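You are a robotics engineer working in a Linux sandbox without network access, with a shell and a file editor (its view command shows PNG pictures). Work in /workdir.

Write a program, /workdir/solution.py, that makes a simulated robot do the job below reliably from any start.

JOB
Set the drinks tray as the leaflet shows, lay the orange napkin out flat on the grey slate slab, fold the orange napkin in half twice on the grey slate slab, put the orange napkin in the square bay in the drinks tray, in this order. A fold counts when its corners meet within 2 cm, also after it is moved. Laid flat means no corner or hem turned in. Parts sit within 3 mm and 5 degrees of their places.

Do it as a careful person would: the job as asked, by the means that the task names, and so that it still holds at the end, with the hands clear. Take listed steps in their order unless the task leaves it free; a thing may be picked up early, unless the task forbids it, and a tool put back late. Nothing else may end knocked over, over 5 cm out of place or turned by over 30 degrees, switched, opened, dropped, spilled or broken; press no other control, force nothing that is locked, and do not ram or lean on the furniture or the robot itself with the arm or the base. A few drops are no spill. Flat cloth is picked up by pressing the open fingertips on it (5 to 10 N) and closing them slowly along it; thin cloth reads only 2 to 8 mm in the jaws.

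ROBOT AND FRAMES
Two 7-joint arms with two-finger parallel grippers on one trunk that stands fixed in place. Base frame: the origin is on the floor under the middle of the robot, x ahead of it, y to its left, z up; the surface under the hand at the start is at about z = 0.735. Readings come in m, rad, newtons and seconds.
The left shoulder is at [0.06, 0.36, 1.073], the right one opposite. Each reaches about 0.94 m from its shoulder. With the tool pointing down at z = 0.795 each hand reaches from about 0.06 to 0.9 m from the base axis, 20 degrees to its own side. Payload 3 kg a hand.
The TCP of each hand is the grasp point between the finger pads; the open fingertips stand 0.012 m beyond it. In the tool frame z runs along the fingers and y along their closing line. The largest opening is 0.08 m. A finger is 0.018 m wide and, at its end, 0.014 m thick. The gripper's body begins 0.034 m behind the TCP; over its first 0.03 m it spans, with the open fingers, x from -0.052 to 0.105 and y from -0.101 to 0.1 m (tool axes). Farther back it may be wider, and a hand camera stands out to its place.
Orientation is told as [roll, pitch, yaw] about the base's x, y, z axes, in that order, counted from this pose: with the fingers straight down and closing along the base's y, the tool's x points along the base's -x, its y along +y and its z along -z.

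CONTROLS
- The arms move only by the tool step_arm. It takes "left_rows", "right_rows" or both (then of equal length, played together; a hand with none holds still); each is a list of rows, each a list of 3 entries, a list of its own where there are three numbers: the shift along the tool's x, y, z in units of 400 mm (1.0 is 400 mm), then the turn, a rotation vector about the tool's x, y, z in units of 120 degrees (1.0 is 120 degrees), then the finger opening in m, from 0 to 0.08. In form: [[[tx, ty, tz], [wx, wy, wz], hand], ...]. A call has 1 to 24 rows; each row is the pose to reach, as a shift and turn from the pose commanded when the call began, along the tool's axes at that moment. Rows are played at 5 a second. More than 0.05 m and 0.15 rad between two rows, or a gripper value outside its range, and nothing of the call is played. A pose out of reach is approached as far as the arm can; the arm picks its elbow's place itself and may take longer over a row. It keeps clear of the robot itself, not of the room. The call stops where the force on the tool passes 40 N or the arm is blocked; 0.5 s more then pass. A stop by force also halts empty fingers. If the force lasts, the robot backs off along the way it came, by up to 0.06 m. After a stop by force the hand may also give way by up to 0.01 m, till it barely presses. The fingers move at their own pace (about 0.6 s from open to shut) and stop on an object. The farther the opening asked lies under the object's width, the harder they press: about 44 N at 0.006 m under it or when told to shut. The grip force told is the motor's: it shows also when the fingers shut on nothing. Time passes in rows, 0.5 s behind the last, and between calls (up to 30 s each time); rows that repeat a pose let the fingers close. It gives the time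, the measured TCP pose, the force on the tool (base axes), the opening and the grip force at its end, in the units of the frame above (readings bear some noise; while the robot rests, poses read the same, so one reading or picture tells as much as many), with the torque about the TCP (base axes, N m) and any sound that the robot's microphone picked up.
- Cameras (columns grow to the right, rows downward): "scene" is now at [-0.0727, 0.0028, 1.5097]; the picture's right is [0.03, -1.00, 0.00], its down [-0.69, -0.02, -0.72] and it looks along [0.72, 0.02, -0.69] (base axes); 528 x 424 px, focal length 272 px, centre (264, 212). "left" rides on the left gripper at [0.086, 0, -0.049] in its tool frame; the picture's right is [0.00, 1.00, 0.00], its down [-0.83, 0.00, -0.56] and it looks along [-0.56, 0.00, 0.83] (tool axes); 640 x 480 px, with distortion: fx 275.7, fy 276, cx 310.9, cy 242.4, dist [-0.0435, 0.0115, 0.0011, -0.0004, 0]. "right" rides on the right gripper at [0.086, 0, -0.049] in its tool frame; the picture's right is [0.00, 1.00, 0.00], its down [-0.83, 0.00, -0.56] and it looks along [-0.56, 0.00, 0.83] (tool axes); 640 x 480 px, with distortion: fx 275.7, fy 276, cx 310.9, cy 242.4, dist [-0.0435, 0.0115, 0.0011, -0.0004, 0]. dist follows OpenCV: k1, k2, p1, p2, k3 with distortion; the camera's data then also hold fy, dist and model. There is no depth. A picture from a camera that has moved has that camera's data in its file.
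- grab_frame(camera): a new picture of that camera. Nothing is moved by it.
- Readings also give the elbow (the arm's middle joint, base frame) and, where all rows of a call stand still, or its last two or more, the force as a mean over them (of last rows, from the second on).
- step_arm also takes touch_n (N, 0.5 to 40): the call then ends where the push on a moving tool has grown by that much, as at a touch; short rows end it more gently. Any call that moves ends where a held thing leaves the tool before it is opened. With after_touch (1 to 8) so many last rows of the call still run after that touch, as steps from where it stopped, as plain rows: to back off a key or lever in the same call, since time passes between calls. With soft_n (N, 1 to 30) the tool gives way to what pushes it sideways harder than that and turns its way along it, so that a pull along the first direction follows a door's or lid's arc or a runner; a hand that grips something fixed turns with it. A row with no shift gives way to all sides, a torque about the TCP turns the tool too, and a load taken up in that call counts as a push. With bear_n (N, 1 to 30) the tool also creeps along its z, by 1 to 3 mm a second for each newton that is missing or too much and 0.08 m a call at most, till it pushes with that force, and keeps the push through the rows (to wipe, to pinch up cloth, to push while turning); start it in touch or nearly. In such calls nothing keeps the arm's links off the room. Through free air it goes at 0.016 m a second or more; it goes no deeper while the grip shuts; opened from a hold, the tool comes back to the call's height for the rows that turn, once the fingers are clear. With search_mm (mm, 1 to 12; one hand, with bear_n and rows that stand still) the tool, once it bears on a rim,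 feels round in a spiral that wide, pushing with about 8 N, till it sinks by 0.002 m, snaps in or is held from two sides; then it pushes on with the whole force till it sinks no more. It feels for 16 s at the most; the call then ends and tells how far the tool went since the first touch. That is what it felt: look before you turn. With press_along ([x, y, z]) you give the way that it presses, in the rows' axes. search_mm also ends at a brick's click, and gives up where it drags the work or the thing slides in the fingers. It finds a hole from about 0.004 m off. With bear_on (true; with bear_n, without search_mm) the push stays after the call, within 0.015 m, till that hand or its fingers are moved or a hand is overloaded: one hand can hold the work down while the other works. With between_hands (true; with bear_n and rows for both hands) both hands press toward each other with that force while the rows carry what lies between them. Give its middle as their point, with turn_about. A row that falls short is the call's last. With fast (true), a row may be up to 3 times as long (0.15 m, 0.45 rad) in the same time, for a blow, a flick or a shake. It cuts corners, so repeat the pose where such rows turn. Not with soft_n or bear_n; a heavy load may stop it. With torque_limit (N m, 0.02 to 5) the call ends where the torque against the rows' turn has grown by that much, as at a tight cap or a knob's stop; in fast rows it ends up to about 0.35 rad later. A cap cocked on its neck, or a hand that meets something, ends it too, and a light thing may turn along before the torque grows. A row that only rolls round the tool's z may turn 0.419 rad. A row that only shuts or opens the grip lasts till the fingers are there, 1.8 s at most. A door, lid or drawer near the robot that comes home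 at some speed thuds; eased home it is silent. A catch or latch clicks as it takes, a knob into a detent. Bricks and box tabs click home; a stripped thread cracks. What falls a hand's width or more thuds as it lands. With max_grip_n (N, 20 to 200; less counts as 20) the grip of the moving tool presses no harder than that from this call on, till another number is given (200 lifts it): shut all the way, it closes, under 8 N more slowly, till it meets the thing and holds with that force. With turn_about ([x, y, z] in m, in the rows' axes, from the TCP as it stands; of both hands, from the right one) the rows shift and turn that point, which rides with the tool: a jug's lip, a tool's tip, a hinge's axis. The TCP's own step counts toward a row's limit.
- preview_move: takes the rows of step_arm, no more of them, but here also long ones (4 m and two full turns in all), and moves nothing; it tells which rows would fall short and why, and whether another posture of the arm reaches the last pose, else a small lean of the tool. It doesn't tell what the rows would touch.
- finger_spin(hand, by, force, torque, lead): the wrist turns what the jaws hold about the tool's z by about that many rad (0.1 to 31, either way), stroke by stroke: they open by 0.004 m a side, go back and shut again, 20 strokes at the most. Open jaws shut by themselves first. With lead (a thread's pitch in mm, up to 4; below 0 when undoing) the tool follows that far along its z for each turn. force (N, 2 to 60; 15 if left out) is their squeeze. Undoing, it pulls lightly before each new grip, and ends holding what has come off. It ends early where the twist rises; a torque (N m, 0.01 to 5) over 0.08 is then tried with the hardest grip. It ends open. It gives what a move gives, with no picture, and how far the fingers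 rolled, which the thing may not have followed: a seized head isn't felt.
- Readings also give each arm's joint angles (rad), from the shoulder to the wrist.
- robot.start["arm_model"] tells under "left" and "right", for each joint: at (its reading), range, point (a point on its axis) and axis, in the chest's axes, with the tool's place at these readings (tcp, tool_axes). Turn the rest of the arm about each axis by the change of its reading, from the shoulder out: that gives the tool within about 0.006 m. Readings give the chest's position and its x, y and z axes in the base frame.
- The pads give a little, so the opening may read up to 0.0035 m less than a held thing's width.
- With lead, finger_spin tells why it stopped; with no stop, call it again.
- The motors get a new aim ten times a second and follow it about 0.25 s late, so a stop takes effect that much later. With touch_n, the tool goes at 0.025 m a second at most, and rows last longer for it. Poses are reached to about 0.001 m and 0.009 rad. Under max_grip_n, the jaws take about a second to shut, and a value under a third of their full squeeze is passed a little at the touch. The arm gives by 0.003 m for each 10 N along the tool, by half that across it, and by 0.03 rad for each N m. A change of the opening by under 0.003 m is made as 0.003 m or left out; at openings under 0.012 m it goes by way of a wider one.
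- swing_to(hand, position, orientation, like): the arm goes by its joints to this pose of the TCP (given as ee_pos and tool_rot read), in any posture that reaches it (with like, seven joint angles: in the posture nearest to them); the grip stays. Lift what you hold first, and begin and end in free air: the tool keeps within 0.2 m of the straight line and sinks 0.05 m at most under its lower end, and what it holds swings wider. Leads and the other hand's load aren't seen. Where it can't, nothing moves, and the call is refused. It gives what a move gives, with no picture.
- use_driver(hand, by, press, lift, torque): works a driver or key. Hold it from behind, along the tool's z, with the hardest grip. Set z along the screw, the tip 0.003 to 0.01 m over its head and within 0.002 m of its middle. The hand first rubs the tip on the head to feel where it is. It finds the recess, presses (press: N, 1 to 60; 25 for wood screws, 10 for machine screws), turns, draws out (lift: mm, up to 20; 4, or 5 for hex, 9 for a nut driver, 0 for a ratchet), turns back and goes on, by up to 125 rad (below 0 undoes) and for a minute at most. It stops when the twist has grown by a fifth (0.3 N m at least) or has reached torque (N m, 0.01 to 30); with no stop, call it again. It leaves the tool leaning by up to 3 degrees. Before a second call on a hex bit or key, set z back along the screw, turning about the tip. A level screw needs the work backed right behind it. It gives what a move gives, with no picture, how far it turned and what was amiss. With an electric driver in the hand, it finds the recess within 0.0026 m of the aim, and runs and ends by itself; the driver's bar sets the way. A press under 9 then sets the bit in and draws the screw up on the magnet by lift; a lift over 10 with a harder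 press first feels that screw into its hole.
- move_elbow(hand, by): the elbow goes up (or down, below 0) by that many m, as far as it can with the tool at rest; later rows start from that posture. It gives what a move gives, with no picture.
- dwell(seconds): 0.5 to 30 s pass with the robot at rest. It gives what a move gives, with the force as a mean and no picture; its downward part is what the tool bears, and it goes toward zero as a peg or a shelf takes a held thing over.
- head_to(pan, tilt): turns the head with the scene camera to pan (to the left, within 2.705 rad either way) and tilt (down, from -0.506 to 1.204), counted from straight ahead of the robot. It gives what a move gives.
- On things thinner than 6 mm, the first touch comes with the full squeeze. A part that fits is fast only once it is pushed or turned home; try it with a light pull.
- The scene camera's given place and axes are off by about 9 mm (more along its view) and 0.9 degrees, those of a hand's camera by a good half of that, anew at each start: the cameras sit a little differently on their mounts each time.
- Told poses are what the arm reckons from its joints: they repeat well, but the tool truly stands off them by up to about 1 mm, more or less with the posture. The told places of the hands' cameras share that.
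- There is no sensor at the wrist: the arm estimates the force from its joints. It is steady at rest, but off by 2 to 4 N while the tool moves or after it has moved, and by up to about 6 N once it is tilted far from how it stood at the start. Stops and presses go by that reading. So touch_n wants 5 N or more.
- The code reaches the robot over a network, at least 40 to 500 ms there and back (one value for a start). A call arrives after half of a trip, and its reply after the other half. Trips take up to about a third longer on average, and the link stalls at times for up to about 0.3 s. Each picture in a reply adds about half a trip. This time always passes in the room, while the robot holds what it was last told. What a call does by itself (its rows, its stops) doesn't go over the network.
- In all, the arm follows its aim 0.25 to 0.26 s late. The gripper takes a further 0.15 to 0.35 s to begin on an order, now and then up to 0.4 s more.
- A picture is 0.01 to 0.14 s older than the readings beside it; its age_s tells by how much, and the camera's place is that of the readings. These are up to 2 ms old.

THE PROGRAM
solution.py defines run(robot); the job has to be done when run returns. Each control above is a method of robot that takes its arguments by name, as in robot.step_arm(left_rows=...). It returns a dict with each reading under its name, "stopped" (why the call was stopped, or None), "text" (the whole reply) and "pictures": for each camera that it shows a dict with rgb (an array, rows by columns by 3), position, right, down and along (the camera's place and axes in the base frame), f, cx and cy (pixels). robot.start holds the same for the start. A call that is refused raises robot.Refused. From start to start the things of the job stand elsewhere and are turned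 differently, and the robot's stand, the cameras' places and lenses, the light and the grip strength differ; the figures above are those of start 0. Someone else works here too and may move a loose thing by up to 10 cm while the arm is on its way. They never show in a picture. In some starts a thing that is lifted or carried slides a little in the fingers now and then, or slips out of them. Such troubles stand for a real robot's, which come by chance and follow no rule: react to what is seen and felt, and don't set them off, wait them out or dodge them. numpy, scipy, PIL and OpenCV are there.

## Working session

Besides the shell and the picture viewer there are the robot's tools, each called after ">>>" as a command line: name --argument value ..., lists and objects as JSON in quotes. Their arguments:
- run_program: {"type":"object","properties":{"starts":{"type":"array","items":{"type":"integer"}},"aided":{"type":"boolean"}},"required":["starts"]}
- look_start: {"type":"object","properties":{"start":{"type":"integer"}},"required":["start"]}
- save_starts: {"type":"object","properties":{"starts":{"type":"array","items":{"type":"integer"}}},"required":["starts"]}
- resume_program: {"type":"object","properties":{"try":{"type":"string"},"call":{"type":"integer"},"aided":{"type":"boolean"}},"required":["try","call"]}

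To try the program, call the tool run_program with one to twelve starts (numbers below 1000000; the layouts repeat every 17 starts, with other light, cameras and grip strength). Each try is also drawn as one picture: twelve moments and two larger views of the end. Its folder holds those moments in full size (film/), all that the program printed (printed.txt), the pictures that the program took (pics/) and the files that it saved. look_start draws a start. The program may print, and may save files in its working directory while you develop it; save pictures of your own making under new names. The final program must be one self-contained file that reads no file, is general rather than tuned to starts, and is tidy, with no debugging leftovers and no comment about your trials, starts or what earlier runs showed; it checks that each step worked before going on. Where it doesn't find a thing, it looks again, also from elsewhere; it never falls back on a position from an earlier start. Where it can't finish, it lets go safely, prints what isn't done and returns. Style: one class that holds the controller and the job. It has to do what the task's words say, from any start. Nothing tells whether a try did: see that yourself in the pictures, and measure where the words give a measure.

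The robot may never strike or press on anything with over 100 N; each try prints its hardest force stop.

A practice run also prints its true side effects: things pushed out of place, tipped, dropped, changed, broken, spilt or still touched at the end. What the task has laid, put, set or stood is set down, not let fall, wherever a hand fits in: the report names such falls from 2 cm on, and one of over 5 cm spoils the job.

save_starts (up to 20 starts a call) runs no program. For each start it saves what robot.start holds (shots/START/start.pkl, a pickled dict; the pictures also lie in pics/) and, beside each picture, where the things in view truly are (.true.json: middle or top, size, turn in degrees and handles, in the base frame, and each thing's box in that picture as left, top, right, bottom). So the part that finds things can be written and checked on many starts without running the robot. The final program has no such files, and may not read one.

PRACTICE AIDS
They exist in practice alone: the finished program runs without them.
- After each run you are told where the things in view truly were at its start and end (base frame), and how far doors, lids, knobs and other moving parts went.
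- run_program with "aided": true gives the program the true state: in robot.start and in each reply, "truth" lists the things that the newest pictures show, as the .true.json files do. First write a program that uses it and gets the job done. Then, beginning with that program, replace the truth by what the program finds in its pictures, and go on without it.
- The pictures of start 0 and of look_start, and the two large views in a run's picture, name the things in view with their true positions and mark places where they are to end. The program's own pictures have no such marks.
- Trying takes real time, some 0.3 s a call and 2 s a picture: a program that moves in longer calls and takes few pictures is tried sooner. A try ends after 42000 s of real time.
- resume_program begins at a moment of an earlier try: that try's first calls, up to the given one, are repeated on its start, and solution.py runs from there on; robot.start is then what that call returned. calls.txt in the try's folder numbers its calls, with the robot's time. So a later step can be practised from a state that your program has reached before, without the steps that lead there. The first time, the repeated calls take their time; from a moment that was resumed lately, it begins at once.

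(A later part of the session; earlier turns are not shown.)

View /workdir/v/a.png

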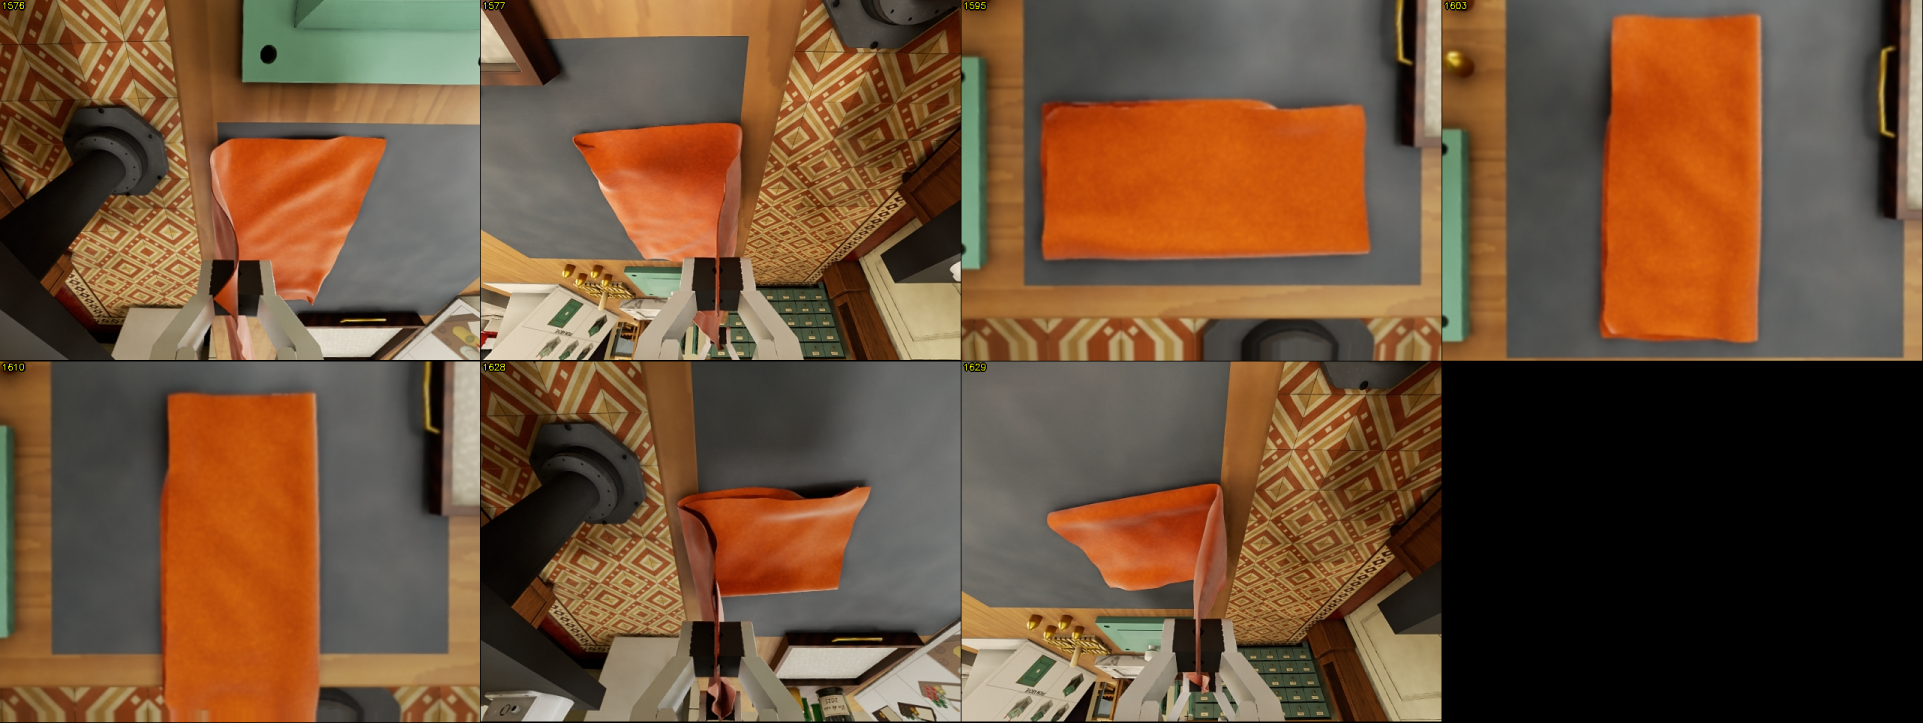

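```bash
cd /workdir; ls; ls dev | head -100; find runs -type f | wc -l; diff solution.py dev/final067.py && echo same
```

```text
dev
lsall.py
pics
runs
shots
solution.py
start0
v
058_start199.pk
058_start200.pk
ba.pkl
bak034
bak035
bak037
bak041
bak049
bak050
bak051
bak052
bak058
bak063
bak067
base0.py
build.sh
cal.pkl
crop.py
cv.py
ed.py
final051.py
final052.py
final058.py
final063.py
final067.py
fl.py
g205.pk
gaps.py
ik.py
jt.py
last
lay.py
lc.sh
lf.sh
lg.sh
lint.py
lp.py
lq.py
ls.py
mock.py
mont.py
off.py
old_xf_comb.py
old_xf_face.py
old_xf_scoop.py
p0_head.py
p1_motion.py
p2_camera.py
p3_trayvision.py
p4_partvision.py
p5_plan.py
p6_tray.py
p7_clothvision.py
p8_cloth.py
p9_fold.py
pv.py
queue.txt
smoke.sh
t_205.py
t_208.py
t_225.py
t_apex.py
t_ba.py
t_cal.py
t_chk.py
t_corner.py
t_dec.py
t_det.py
t_droop.py
t_edge.py
t_f2.py
t_flap0.py
t_flap1.py
t_flap2.py
t_free.py
t_glare.py
t_glass.py
t_glass2.py
t_grip.py
t_grip2.py
t_handle.py
t_hang.py
t_held.py
t_held2.py
t_held3.py
t_lane.py
t_mask.py
t_moved.py
t_off.py
t_prof.py
t_reach.py
t_rest.py
t_room.py
t_s1.py
t_sc.py
t_seat0.py
t_seat1.py
t_seat2.py
t_sheet.py
t_skim.py
7975
same
```

```bash
cd /workdir; cat dev/p0_head.py; cat dev/p9_fold.py
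```

```text
"""Set the drinks tray, then spread the napkin on the slab, fold it twice and put it in the tray's bay."""

import contextlib
import itertools
from types import SimpleNamespace

import cv2
import numpy as np
from scipy import ndimage
from scipy.optimize import least_squares
from scipy.spatial.transform import Rotation

STEPS = ("set the drinks tray", "lay the napkin out flat", "fold the napkin twice", "put the napkin in the bay")
HANDS = ("left", "right")
SIDE = {"left": 1.0, "right": -1.0}
OTHER = {"left": "right", "right": "left"}
UP = np.array([0.0, 0.0, 1.0])
FINGERS_DOWN = np.diag([-1.0, 1.0, -1.0])
TABLE = 0.735
# After so many seconds no step with the napkin is begun anew.
PATIENCE = 4200

# Sections of a finger: z, half width, inner and outer face counted from the pad.
FINGER = ((0.012, 0.009, 0.0, 0.014), (-0.008, 0.009, 0.0, 0.016), (-0.009, 0.009, 0.005, 0.016),
          (-0.022, 0.011, 0.011, 0.026), (-0.04, 0.011, 0.009, 0.027))
# The hand as boxes (low and high corner) and drums (radius, from z, to z) in the tool frame.
HAND_BOXES = np.array([[(-19, -104, -122), (19, 104, -34)], [(-26, -65, -110), (26, 65, -58)], [(-32, 0, -157), (32, 90, -115)],
                       [(-53, -17, -82), (-26, 17, -43)], [(72, -24, -88), (116, 24, -44)], [(26, -10, -100), (80, 10, -68)]]) / 1000
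HAND_CORNERS = np.array([corner for box in HAND_BOXES for corner in itertools.product(*box.T)])
HAND_DRUMS = ((0.033, -0.11, -0.08), (0.044, -0.29, -0.107))
WRIST_BACK, WRIST_ASIDE, ARM_LENGTH = 0.207, 0.088, 0.719
REST_POSTURE = (-0.6, -0.5, 0.05, 2.7, 0.0, 1.0, -0.8)
# With the elbow out, a hand at the table's edge can point down and ahead: the postures for both.
EDGE_POSTURES = {"left": ((-1.4, 0.7, 1.3, 2.4, -1.0, 1.1, -0.8), (-1.8, 1.1, 1.3, 2.6, -2.3, 0.8, 0.0)),
                 "right": ((-0.1, 0.8, 1.0, 1.8, -0.9, 0.9, -0.3), (0.0, 0.9, 0.95, 1.95, -1.9, 0.7, 0.6))}
EYE, GAZE = np.array([0.086, 0.0, -0.049]), np.array([-0.56, 0.0, 0.83])

# The tray in its own frame: u runs from the bay to the glasses, v to the left of that.
TRAY_HALF = np.array([0.195, 0.102])
TRAY_TOP, TRAY_FLOOR = TABLE + 0.022, TABLE + 0.009
TRAY_HANDLES = np.array([(u, v) for u in (-0.207, 0.207) for v in np.linspace(-0.036, 0.036, 9)])
BAY_MIDDLE, BAY_HALF = np.array([-0.095, 0.0]), np.array([0.092, 0.094])
SEATS = {"decanter": [(0.036, 0.046)], "pot": [(0.036, -0.05)],
         "glass": [(u, v) for u in (0.106, 0.162) for v in (0.064, 0.0, -0.064)]}
SEAT_RADIUS = {"decanter": 0.0288, "pot": 0.0288, "glass": 0.0176}
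LEAFLET_WIDTH = 0.42

# The parts are round: (radius, height) from the foot up.
PROFILES = {kind: np.array(profile) / 1000 for kind, profile in {
    "decanter": [(26.5, 0), (28, 2.7), (28, 75), (12.9, 100), (12.2, 121), (14.3, 122.6), (14.9, 128)],
    "stopper": [(6.1, 0), (7.5, 3.2), (7.8, 15), (10, 15.2), (14.8, 18.2), (14.7, 30.7), (8.7, 37.3)],
    "pot": [(24.7, 0), (27.9, 3.2), (27.9, 46.6), (27.1, 48.2)],
    "lid": [(20.5, 0), (22.5, 5.8), (27.6, 6.1), (28.2, 10.6), (7.7, 15.6), (9, 27.5), (5.7, 31.2)],
    "glass": [(16.5, 0.8), (18.8, 54.8)],
    "ring": [(19, 0), (19, 16)]}.items()}
# Shapes whose outlines show within those of the parts.
INSIDES = {kind: np.array(profile) / 1000 for kind, profile in {
    "decanter": [(24.2, 6.5), (25.3, 73.5), (18.7, 84)],
    "pot": [(23.3, 48.2), (23.3, 48.4)],
    "lid": [(7.7, 15.6), (9, 27.5), (5.7, 31.2)],
    "glass": [(15.2, 12.2), (17, 54.4)]}.items()}
# What to look for round each part's axis: colour, height, inner and outer radius, weight.
MARKS = {
    "pot": [("yellow", 0.047, 0.0235, 0.028, 0.7), ("dark", 0.047, 0, 0.02, 0.5), ("dark", 0.047, 0.024, 0.028, -0.5), ("yellow", 0.047, 0.034, 0.04, -0.5)],
    "lid": [("yellow", 0.01, 0.012, 0.026, 0.8), ("green", 0.027, 0, 0.006, 0.4), ("green", 0.027, 0.012, 0.017, -0.8), ("yellow", 0.01, 0.033, 0.04, -0.8)],
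    "glass": [("green", 0.008, 0, 0.014, 0.6), ("green", 0.045, 0, 0.016, 0.6), ("green", 0.025, 0.025, 0.032, -1.0)],
    "decanter": [("wine", 0.012, 0, 0.023, 0.6), ("wine", 0.07, 0, 0.023, 0.6), ("wine", 0.04, 0.038, 0.05, -1.2)],
    "stopper": [("amber", 0.026, 0, 0.013, 1.2), ("amber", 0.026, 0.019, 0.027, -1.2)],
    "ring": [("walnut", 0.012, 0.008, 0.018, 1.2), ("walnut", 0.012, 0.024, 0.032, -1.5)]}
# What shows of each part however it lies: a colour, and the height and radius of a ball full of it.
BLOBS = {"pot": ("yellow", 0.022, 0.022), "lid": ("yellow", 0.008, 0.018), "glass": ("green", 0.027, 0.015),
         "decanter": ("wine", 0.043, 0.024), "stopper": ("amber", 0.024, 0.011)}
# The ways a fallen part may point: tilt from upright and step between headings, in degrees.
TUMBLES = ((0, 360), (22, 40), (45, 24), (68, 15), (90, 6), (112, 20), (137, 24), (179, 360))
# Freedoms of a fit are rows of a shift of the part's foot and a change of its axis.
SLIDING, FLOATING = np.eye(6)[:2], np.eye(6)[:3]
COUNTS = {"pot": 1, "lid": 1, "glass": 6, "decanter": 1, "stopper": 1, "ring": 1}
# How high over its foot the fingertips take each part, and how wide it is there.
GRIPS = {"decanter": (0.098, 0.027), "stopper": (0.0185, 0.029), "pot": (0.033, 0.056), "lid": (0.0175, 0.017), "glass": (0.035, 0.037)}
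# The part that each closure sits in, and how deep.
CLOSES = {"stopper": ("decanter", 0.015), "lid": ("pot", 0.006)}
# Where each hand looks from in a survey: x, y counted from the tray, z, yaw, pitch.
TOURS = {"left": ((0.66, 0.16, 0.98, 0.0, 0.15), (0.68, -0.01, 0.95, 0.0, 0.15), (0.74, 0.16, 0.98, -1.57, 0.1),
                  (0.73, 0.06, 0.94, -3.14, 0.45), (0.6, 0.1, 0.94, -3.14, 0.45)),
         "right": ((0.66, -0.02, 0.98, 0.0, 0.15), (0.64, -0.28, 0.98, 0.0, 0.15), (0.74, -0.18, 0.98, 1.57, 0.1),
                   (0.73, -0.04, 0.94, 3.14, 0.45), (0.59, -0.27, 0.95, 3.14, 0.45), (0.79, -0.3, 0.96, 3.14, 0.5))}
# Close looks at the empty tray, which pin down how each camera sits on its hand.
CLOSE_LOOKS = {"left": ((0.72, 0.08, 0.835, -1.4, 0.0), (0.75, 0.04, 0.835, -0.3, -0.15)),
               "right": ((0.74, -0.06, 0.835, 1.4, 0.0), (0.75, -0.02, 0.835, 0.3, -0.15))}
PITCHES, YAWS = np.radians(np.arange(-140, 141, 2.5)), np.radians(np.arange(-180, 180, 7.5))

NAPKIN, LAYER = 0.26, 0.0016
# The slab's depth, and that of the strip of table top in front of it.
SLAB_DEPTH, TABLE_MARGIN = 0.36, 0.0295
# The height of the TCP with the fingertips on flat cloth, and the leans tried for that.
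ON_CLOTH, LEANS = 0.0135, sorted(np.arange(-0.6, 0.61, 0.03), key=abs)
# The yaws at which the hands work side by side, with their cameras on the outside.
ABREAST = {"left": -np.pi / 2, "right": np.pi / 2}
# The outward directions of the right, far, left and near hem.
HEMS = np.array([(0.0, -1.0), (1.0, 0.0), (0.0, 1.0), (-1.0, 0.0)])
RIGHT, FAR, LEFT, NEAR = range(4)
# How far a hem is slid out over the table's edge, try by try, and the tilt at which a finger gets under it there.
OVERHANGS, SCOOP_TILT = (0.02, 0.027, 0.02), 0.65
# How far from a corner the fingers take the hem.
INSET = 0.014
# What the jaws read at least on cloth, on a single hem that is doubled over, and on hems that stand crosswise.
THINNEST, DOUBLED, CROSSWISE = 0.0004, 0.00205, 0.007
# For each fold: the hem's length and, for each hand, how far it strokes out to its corner, how far it
# leans away from the other, and how far off it puts the hem down to allow for the way that settles.
FIRST_FOLD = dict(width=NAPKIN, strokes={"left": 0.03, "right": 0.03}, apart={"left": 0.0, "right": 0.24},
                  allowance={"left": (0.002, 0.003), "right": (-0.003, -0.004)})
SECOND_FOLD = dict(width=NAPKIN / 2, strokes={"left": 0.025, "right": 0.0}, apart={"left": 0.12, "right": 0.24},
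                   allowance={"left": (-0.001, -0.001), "right": (-0.004, -0.002)})


class Unfinished(Exception):
    """A step of the job could not be done."""


class Mishap(Exception):
    """A move with the napkin went otherwise than planned."""


def attitude(yaw=0.0, pitch=0.0, roll=0.0):
    """Tool axes (as columns) for angles counted from the fingers-down pose."""
    return Rotation.from_euler("xyz", [roll, pitch, yaw]).as_matrix() @ FINGERS_DOWN


def turn_between(a, b):
    return Rotation.from_matrix(a.T @ b).as_rotvec()


def turned(axes, rotvec):
    return axes @ rotation(rotvec)


def swing(a, b):
    """The shortest rotation vector that takes direction a to direction b."""
    normal = np.cross(a, b)
    return unit(normal) * np.arctan2(length(normal), np.sum(a * b, axis=-1))[..., None]


def rotation(rotvec):
    return Rotation.from_rotvec(rotvec).as_matrix()


def length(v):
    return np.linalg.norm(v, axis=-1)


def unit(v):
    v = np.asarray(v, float)
    return v / np.maximum(length(v), 1e-12)[..., None]


def heading(angle):
    return np.stack([np.cos(angle), np.sin(angle)], axis=-1)


def bearing(v):
    return np.arctan2(v[..., 1], v[..., 0])


def across(v):
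    return np.stack([-v[..., 1], v[..., 0]], axis=-1)


def wrap(angle, period=2 * np.pi):
    return (angle + period / 2) % period - period / 2


def ramp(value, low, high):
    return np.clip((value - low) / (high - low), 0.0, 1.0)


def at(xy, z):
    """Points of the plan view lifted to height z."""
    xy = np.asarray(xy, float)[..., :2]
    return np.concatenate([xy, np.broadcast_to(z, xy.shape[:-1])[..., None]], axis=-1)



    # ------------------------------------------- folding and stowing the napkin

    @staticmethod
    def tip_pose(hand, spot, height, tilt, apart=0.0, turn=0.0):
        """The pose with the fingertips here, the jaws closing fore and aft, and the fingers tilted to point ahead."""
        axes = rotation(turn * UP) @ rotation([0.0, -tilt, 0.0]) @ attitude(ABREAST[hand], -apart)
        return at(spot, TABLE + height) - FINGER[0][0] * axes[:, 2], axes

    def folding_pose(self, hand, spot, height, apart, turn=0.0):
        """The pose as upright and as near to this height as the reach and the room allow, and its tilt."""
        tilts = np.arange(0.0, 0.9, 0.02)
        positions, axes = map(np.array, zip(*(self.tip_pose(hand, spot, height + 0.015 * tilt, tilt, apart, turn) for tilt in tilts)))
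        positions[:, 2] = np.maximum(positions[:, 2], TABLE + 0.006 - (axes[:, 2] @ HAND_CORNERS.T).min(axis=1))
        room = self.clearance(hand, positions, axes, 0.02, self.obstacles())
        best = np.argmax(5 * np.minimum(room, 0.005) + np.minimum(self.spare_reach(hand, positions, axes), 0.003))
        return self.within_reach(hand, positions[best], axes[best]), tilts[best]

    def slide_out(self, napkin, lane, overhang):
        """Draw the near hem out over the table's edge; gives its two corners."""
        self.draw_hem(napkin, NEAR, np.array([self.edge - overhang, lane]))
        depths, napkin = length(napkin.sides[[0, 2]]), self.survey_napkin()
        ends = napkin.outline[napkin.outline[:, 0] < self.edge + 0.045, 1]
        hems = napkin.points[[1, 2], 0] - depths
        self.note((hems, self.edge))
        if len(ends) < 4 or np.abs(hems - self.edge + overhang).max() > 0.012:
            raise Mishap("the napkin's hem does not lie along the table's edge")
        hems = (hems + self.edge - overhang) / 2
        return {"right": np.array([hems[0], ends.min() + 0.002]), "left": np.array([hems[1], ends.max() - 0.003])}

    def scoop(self, lanes, strokes, apart):
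        """Raise a finger of each hand under the overhanging hem and close on it, which takes all layers.

        Then each hand in turn strokes the hem out to its corner while the other one holds it.
        """
        crowded = np.ptp(list(lanes.values())) < 0.15

        def pose(hand, back, height, aside, opening=0.08):
            lean = apart[hand] + 10 * crowded * max(-aside, 0.0)
            ahead, up = (-back, height) + opening / 2 * heading(SCOOP_TILT) + FINGER[0][1] * lean * across(heading(SCOOP_TILT))
            return self.tip_pose(hand, (self.edge + ahead, lanes[hand] + SIDE[hand] * aside), up, SCOOP_TILT, lean)

        def close(hand, asides, openings):
            path = [(*pose(hand, 0.002, 0.005, aside, w), max(w - 0.004, min(openings))) for aside, w in np.broadcast(asides, openings)]
            self.play({hand: path}, max_grip_n=20)
            if not min(openings):
                self.play({hand: path[-1:]})
                self.pinching.add(hand)
                self.check_pinches()

        self.make_room_for(next(iter(lanes)))
        for hand in lanes:
            position, axes = pose(hand, 0.05, 0.13, 0.05)
            upright = position + 0.06 * UP, attitude(ABREAST[hand])
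            if not self.swing_arm(hand, *upright, EDGE_POSTURES[hand][0]):
                self.travel(hand, *upright)
                self.swing_arm(hand, *upright, EDGE_POSTURES[hand][0])
            self.swing_arm(hand, position, axes, EDGE_POSTURES[hand][1])
            self.through(hand, [pose(hand, 0.045, height, 0.05) for height in (0.06, -0.027)], 0.08, 0.025)
        for hand in reversed(lanes):
            for stops, step in ((((0.045, -0.027),), 0.02), (((0.002, -0.027), (0.002, -0.027), (0.002, 0.004)), 0.006)):
                self.through(hand, [pose(hand, *stop, -strokes[hand]) for stop in stops], step=step)
                self.check_arrival(hand, pose(hand, *stops[-1], -strokes[hand])[0])
            close(hand, -strokes[hand], np.linspace(0.08, 0.008 if self.pinching else 0.0, 20))
        for hand in [hand for hand in lanes if strokes[hand]]:
            if hand in self.pinching:
                close(hand, -strokes[hand], [0.008])
            close(hand, np.arange(-strokes[hand], 0.001, 0.005), [0.008])
            close(hand, 0.0, [0.004, 0.0])
        self.rel('shut')
        if max(self.width(hand) for hand in lanes) > CROSSWISE:
            raise Mishap("the hem stands crosswise in the jaws")

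    def take_hem(self, napkin, lane, insets, strokes, apart):
        """Get the near hem into the hands, each so far in from the corner named for it; gives the corners and the hands' lanes."""
        depth = length(napkin.sides[0])
        for overhang in OVERHANGS:
            try:
                corners = self.slide_out(napkin, lane, overhang)
                lanes = {hand: corners[side][1] - SIDE[side] * inset for hand, (side, inset) in insets.items()}
                self.scoop(lanes, strokes, apart)
                return corners, lanes
            except Mishap as mishap:
                self.note(mishap)
                self.release(insets)
                self.draw_hem(self.survey_napkin(), FAR, np.array([self.slab[0, 0] + 0.015 + depth, lane]))
                napkin = self.survey_napkin()
                if abs(length(napkin.sides[[0, 2]]) - depth).max() > 0.012:
                    break
        raise Mishap("the hands do not get hold of the napkin's hem")

    def far_corner(self, hand, point):
        """The corner near this point where the far hem of the lying half meets its side."""
        napkin = self.see_napkin(self.look(hand), TABLE + 0.004)
        ahead, out = ((napkin.outline - point) * (1, SIDE[hand])).T if napkin else np.zeros((2, 0))
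        side = out[(np.abs(ahead + 0.04) < 0.018) & (np.abs(out) < 0.045)]
        end = ahead[(np.abs(out - np.median(side) + 0.035) < 0.025) & (np.abs(ahead) < 0.045)] if len(side) else []
        if len(end) < 5:
            raise Mishap("the napkin has not followed the hands")
        return point + (np.median(end), SIDE[hand] * np.median(side))

    def folding_lane(self, width):
        """Where the middle of a napkin this wide has to lie for the right hand to fold it most upright."""
        lanes = np.arange(self.slab[0, 1] + 0.02 + width / 2, self.slab[1, 1] - 0.012 - width / 2, 0.007)
        return min(lanes, key=lambda lane: 0.1 * abs(lane - self.stage[1]) + sum(
            self.folding_pose("right", (self.slab[0, 0] + ahead, lane - width / 2 + 0.013), 0.009, 0.24)[1] for ahead in (0.115, 0.125, 0.145)))

    def fold(self, napkin, width, strokes, apart, allowance, thickest=CROSSWISE):
        """Take the near corners over to the far ones."""
        lane = self.folding_lane(width)
        corners, lanes = self.take_hem(napkin, lane, {hand: (hand, INSET) for hand in HANDS}, strokes, apart)
        if max(self.width(hand) for hand in HANDS) > thickest:
            self.release(HANDS)
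            raise Mishap("the hem is doubled over in the jaws")
        spare = {hand: self.edge - corners[hand][0] + 0.006 for hand in HANDS}

        def go(spots, stops, step, turn=0.0):
            routes = {hand: [self.folding_pose(hand, spot + ahead * heading(turn), height, apart[hand], turn)[0] for ahead, height in stops]
                      for hand, spot in spots.items()}
            self.together(routes, step)

        far, shift = self.slab[0, 0] + 0.008 + NAPKIN / 2, lane - width / 2 - corners["right"][1]
        spots = {hand: np.array([far - NAPKIN + spare[hand], lanes[hand] + shift]) for hand in HANDS}
        go(spots, ((0.055, 0.025), (0.0, 0.025), (0.04, 0.074), (0.111, 0.103)), 0.012)
        self.check_pinches()
        goals = {hand: self.far_corner(hand, np.array([far, corners[hand][1] + shift])) for hand in HANDS}
        self.rel('apex', [])
        line = unit(goals["left"] - goals["right"])
        spots = {hand: goals[hand] - SIDE[hand] * INSET * line + spare[hand] * across(line) + allowance[hand] for hand in HANDS}
        go(spots, ((-0.05, 0.063), (-0.02, 0.03), (0.0, 0.009)), 0.008, bearing(-across(line)))
        self.rel('down')
        self.play({hand: [(*self.pose(hand), 0.02)] * 3 for hand in HANDS})
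        self.pinching.clear()
        go(spots, ((0.01, 0.01), (0.02, 0.01), (0.03, 0.01), (0.02, 0.06)), 0.008, bearing(-across(line)))
        layers = 2 * NAPKIN / width
        stops = (-0.045, 0.016), (-0.022, 0.014), *[(-0.005, 0.002 + LAYER * layers)] * 2, (0.0, 0.04)
        self.stroke("left", (goals["left"] + goals["right"]) / 2, HEMS[FAR], stops, 0.07)
        for hand in HANDS[:1] if width < NAPKIN else HANDS:
            self.wipe_corner("left", goals[hand], 0.6 * SIDE[hand], layers)
        return self.check_folded(self.survey_napkin(), width, (2,) if width < NAPKIN else (1, 2))

    def check_folded(self, napkin, width, corners=()):
        """A layer that sticks out or is turned in shows in the outline's size or shape, or as an edge within it."""
        excess = length(napkin.sides[:3]) - (NAPKIN / 2, width, NAPKIN / 2)
        frame = napkin.points.astype(np.float32)
        bulge = max(abs(cv2.pointPolygonTest(frame, point.tolist(), True)) for point in napkin.outline)
        self.note((excess, round(bulge, 4), [round(self.stagger(napkin, k), 4) for k in corners]))
        if excess.max() > 0.017 or excess.min() < -0.02 or bulge > 0.016 or any(self.stagger(napkin, k) > 0.0195 for k in corners):
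            raise Mishap("the napkin's corners do not meet")
        if not napkin.smooth:
            raise Mishap("a hem of the napkin lies turned back")
        return napkin

    def turn_napkin(self, napkin, turn, goal):
        """Press on the folded napkin's middle, turn it, and slide it to lie square at the goal."""
        place = np.array([goal[0], self.stage[1]])
        for _ in range(4):
            middle, askew = napkin.points.mean(axis=0), bearing(across(napkin.sides[3] - napkin.sides[1]) + napkin.sides[0] - napkin.sides[2])
            if not turn and abs(askew) < 0.15 and length(middle - goal) < 0.02:
                return napkin
            self.drag(middle, place, askew + np.pi / 2 * (length(napkin.sides[0]) > 0.2), turn - askew, 0.08)
            napkin, place, turn = self.survey_napkin(), goal, 0.0
        raise Mishap("the napkin does not follow the fingers")

    def find_bay(self, hand):
        """The middle of the bay, for which the tray is looked for anew if it has been moved."""
        if not self.tray_stays(self.look_down(hand, self.on_tray(BAY_MIDDLE)), 0.7):
            self.find_tray(hand)
        return self.on_tray(BAY_MIDDLE)

    def stow(self, napkin):
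        """Take the folded napkin by its four hems, near the corners, and lay it in the bay."""
        hand = "left" if self.on_tray(BAY_MIDDLE)[1] > self.tray[1] else "right"
        bay, turn = self.find_bay(hand), wrap(self.tray[2] + np.pi / 2, np.pi)
        lane = min(self.stage[1], self.shoulder[hand][1] + 0.655)
        napkin = self.turn_napkin(napkin, np.pi, np.array([self.slab[0, 0] + 0.09, lane]))
        corners, lanes = self.take_hem(napkin, lane, {hand: ("right", 0.045)}, {hand: 0.0}, {hand: 0.0})
        lane = lanes[hand]
        middle = bay + (lane - (corners["left"][1] + corners["right"][1]) / 2) * across(heading(turn))

        def over_bay(ahead, height, tilt=SCOOP_TILT):
            return self.within_reach(hand, *self.tip_pose(hand, middle + ahead * heading(turn), height, tilt, 0.0, turn))

        for route, step in (([self.tip_pose(hand, (self.edge + 0.06, lane), 0.14, SCOOP_TILT)], 0.012),
                            ([self.tip_pose(hand, (self.edge + 0.07, middle[1]), 0.15, SCOOP_TILT), over_bay(0.05, 0.155), over_bay(0.075, 0.14)], 0.02),
                            ([over_bay(0.04, 0.112), over_bay(-0.005, 0.075), over_bay(-0.046, 0.027, 0.5)], 0.01)):
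            self.through(hand, route, step=step)
            self.rel('stow', ['scene', hand])
            self.check_pinches()
            self.check_arrival(hand, route[-1][0])
        self.fingers(hand, [0.02] * 3)
        self.pinching.clear()
        self.through(hand, [over_bay(-0.086, 0.067, 0.5)], step=0.008)
        napkin = self.check_stowed(hand, self.find_bay(hand))
        self.wipe_corner(hand, napkin.points[0], bearing(napkin.points[0] - napkin.points[2]), 4)
        self.check_stowed(hand, self.on_tray(BAY_MIDDLE))

    def check_stowed(self, hand, bay):
        napkin = self.see_round(hand, bay)
        if not napkin or not self.in_bay(napkin.outline, -0.004).all():
            raise Mishap("the napkin does not lie within the bay")
        return self.check_folded(napkin, NAPKIN / 2)

    # ------------------------------------------------------------------ the job

    def serve_napkin(self):
        """Spread, fold and stow the napkin, beginning anew if a step spoils it."""
        self.find_slab()
        limits = itertools.cycle((DOUBLED, DOUBLED, CROSSWISE))
        while self.state["time_s"] < PATIENCE:
            try:
                folded, self.steps_done = self.steps_done > 1, 1
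                napkin = self.spread_napkin(folded)
                self.steps_done = 2
                napkin = self.fold(napkin, **FIRST_FOLD, thickest=next(limits))
                napkin = self.turn_napkin(napkin, np.pi / 2, np.array([self.slab[0, 0] + 0.15, self.folding_lane(NAPKIN / 2)]))
                napkin = self.fold(napkin, **SECOND_FOLD)
                self.steps_done = 3
                self.stow(napkin)
                return
            except Mishap as mishap:
                self.note(mishap)
                self.put_down()
        raise Unfinished("the napkin does not stay folded")

    def free_hands(self):
        """Lower what the hands hold till it touches, let go of it and bring them clear."""
        if self.pinching:
            self.put_down()
        for hand in HANDS:
            if self.held[hand]:
                part = self.carried(hand)
                for spot in self.halfway_spots(part, 0.04)[:1]:
                    self.bring(hand, self.pose(hand)[0] + spot - part.foot + 0.04 * UP, self.pose(hand)[1])
                self.move(hand, at(self.pose(hand)[0], TABLE), step=0.005, touch_n=6)
                self.let_go(hand, self.carried(hand))
        for hand in sorted(HANDS, key=lambda hand: -self.pose(hand)[0][0]):
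            self.park(hand)

    def run(self):
        try:
            self.set_tray()
            self.serve_napkin()
        except (Unfinished, self.robot.Refused) as trouble:
            print(f"Not done: {', '.join(STEPS[self.steps_done:])} ({trouble})")
        finally:
            with contextlib.suppress(self.robot.Refused):
                self.free_hands()
```

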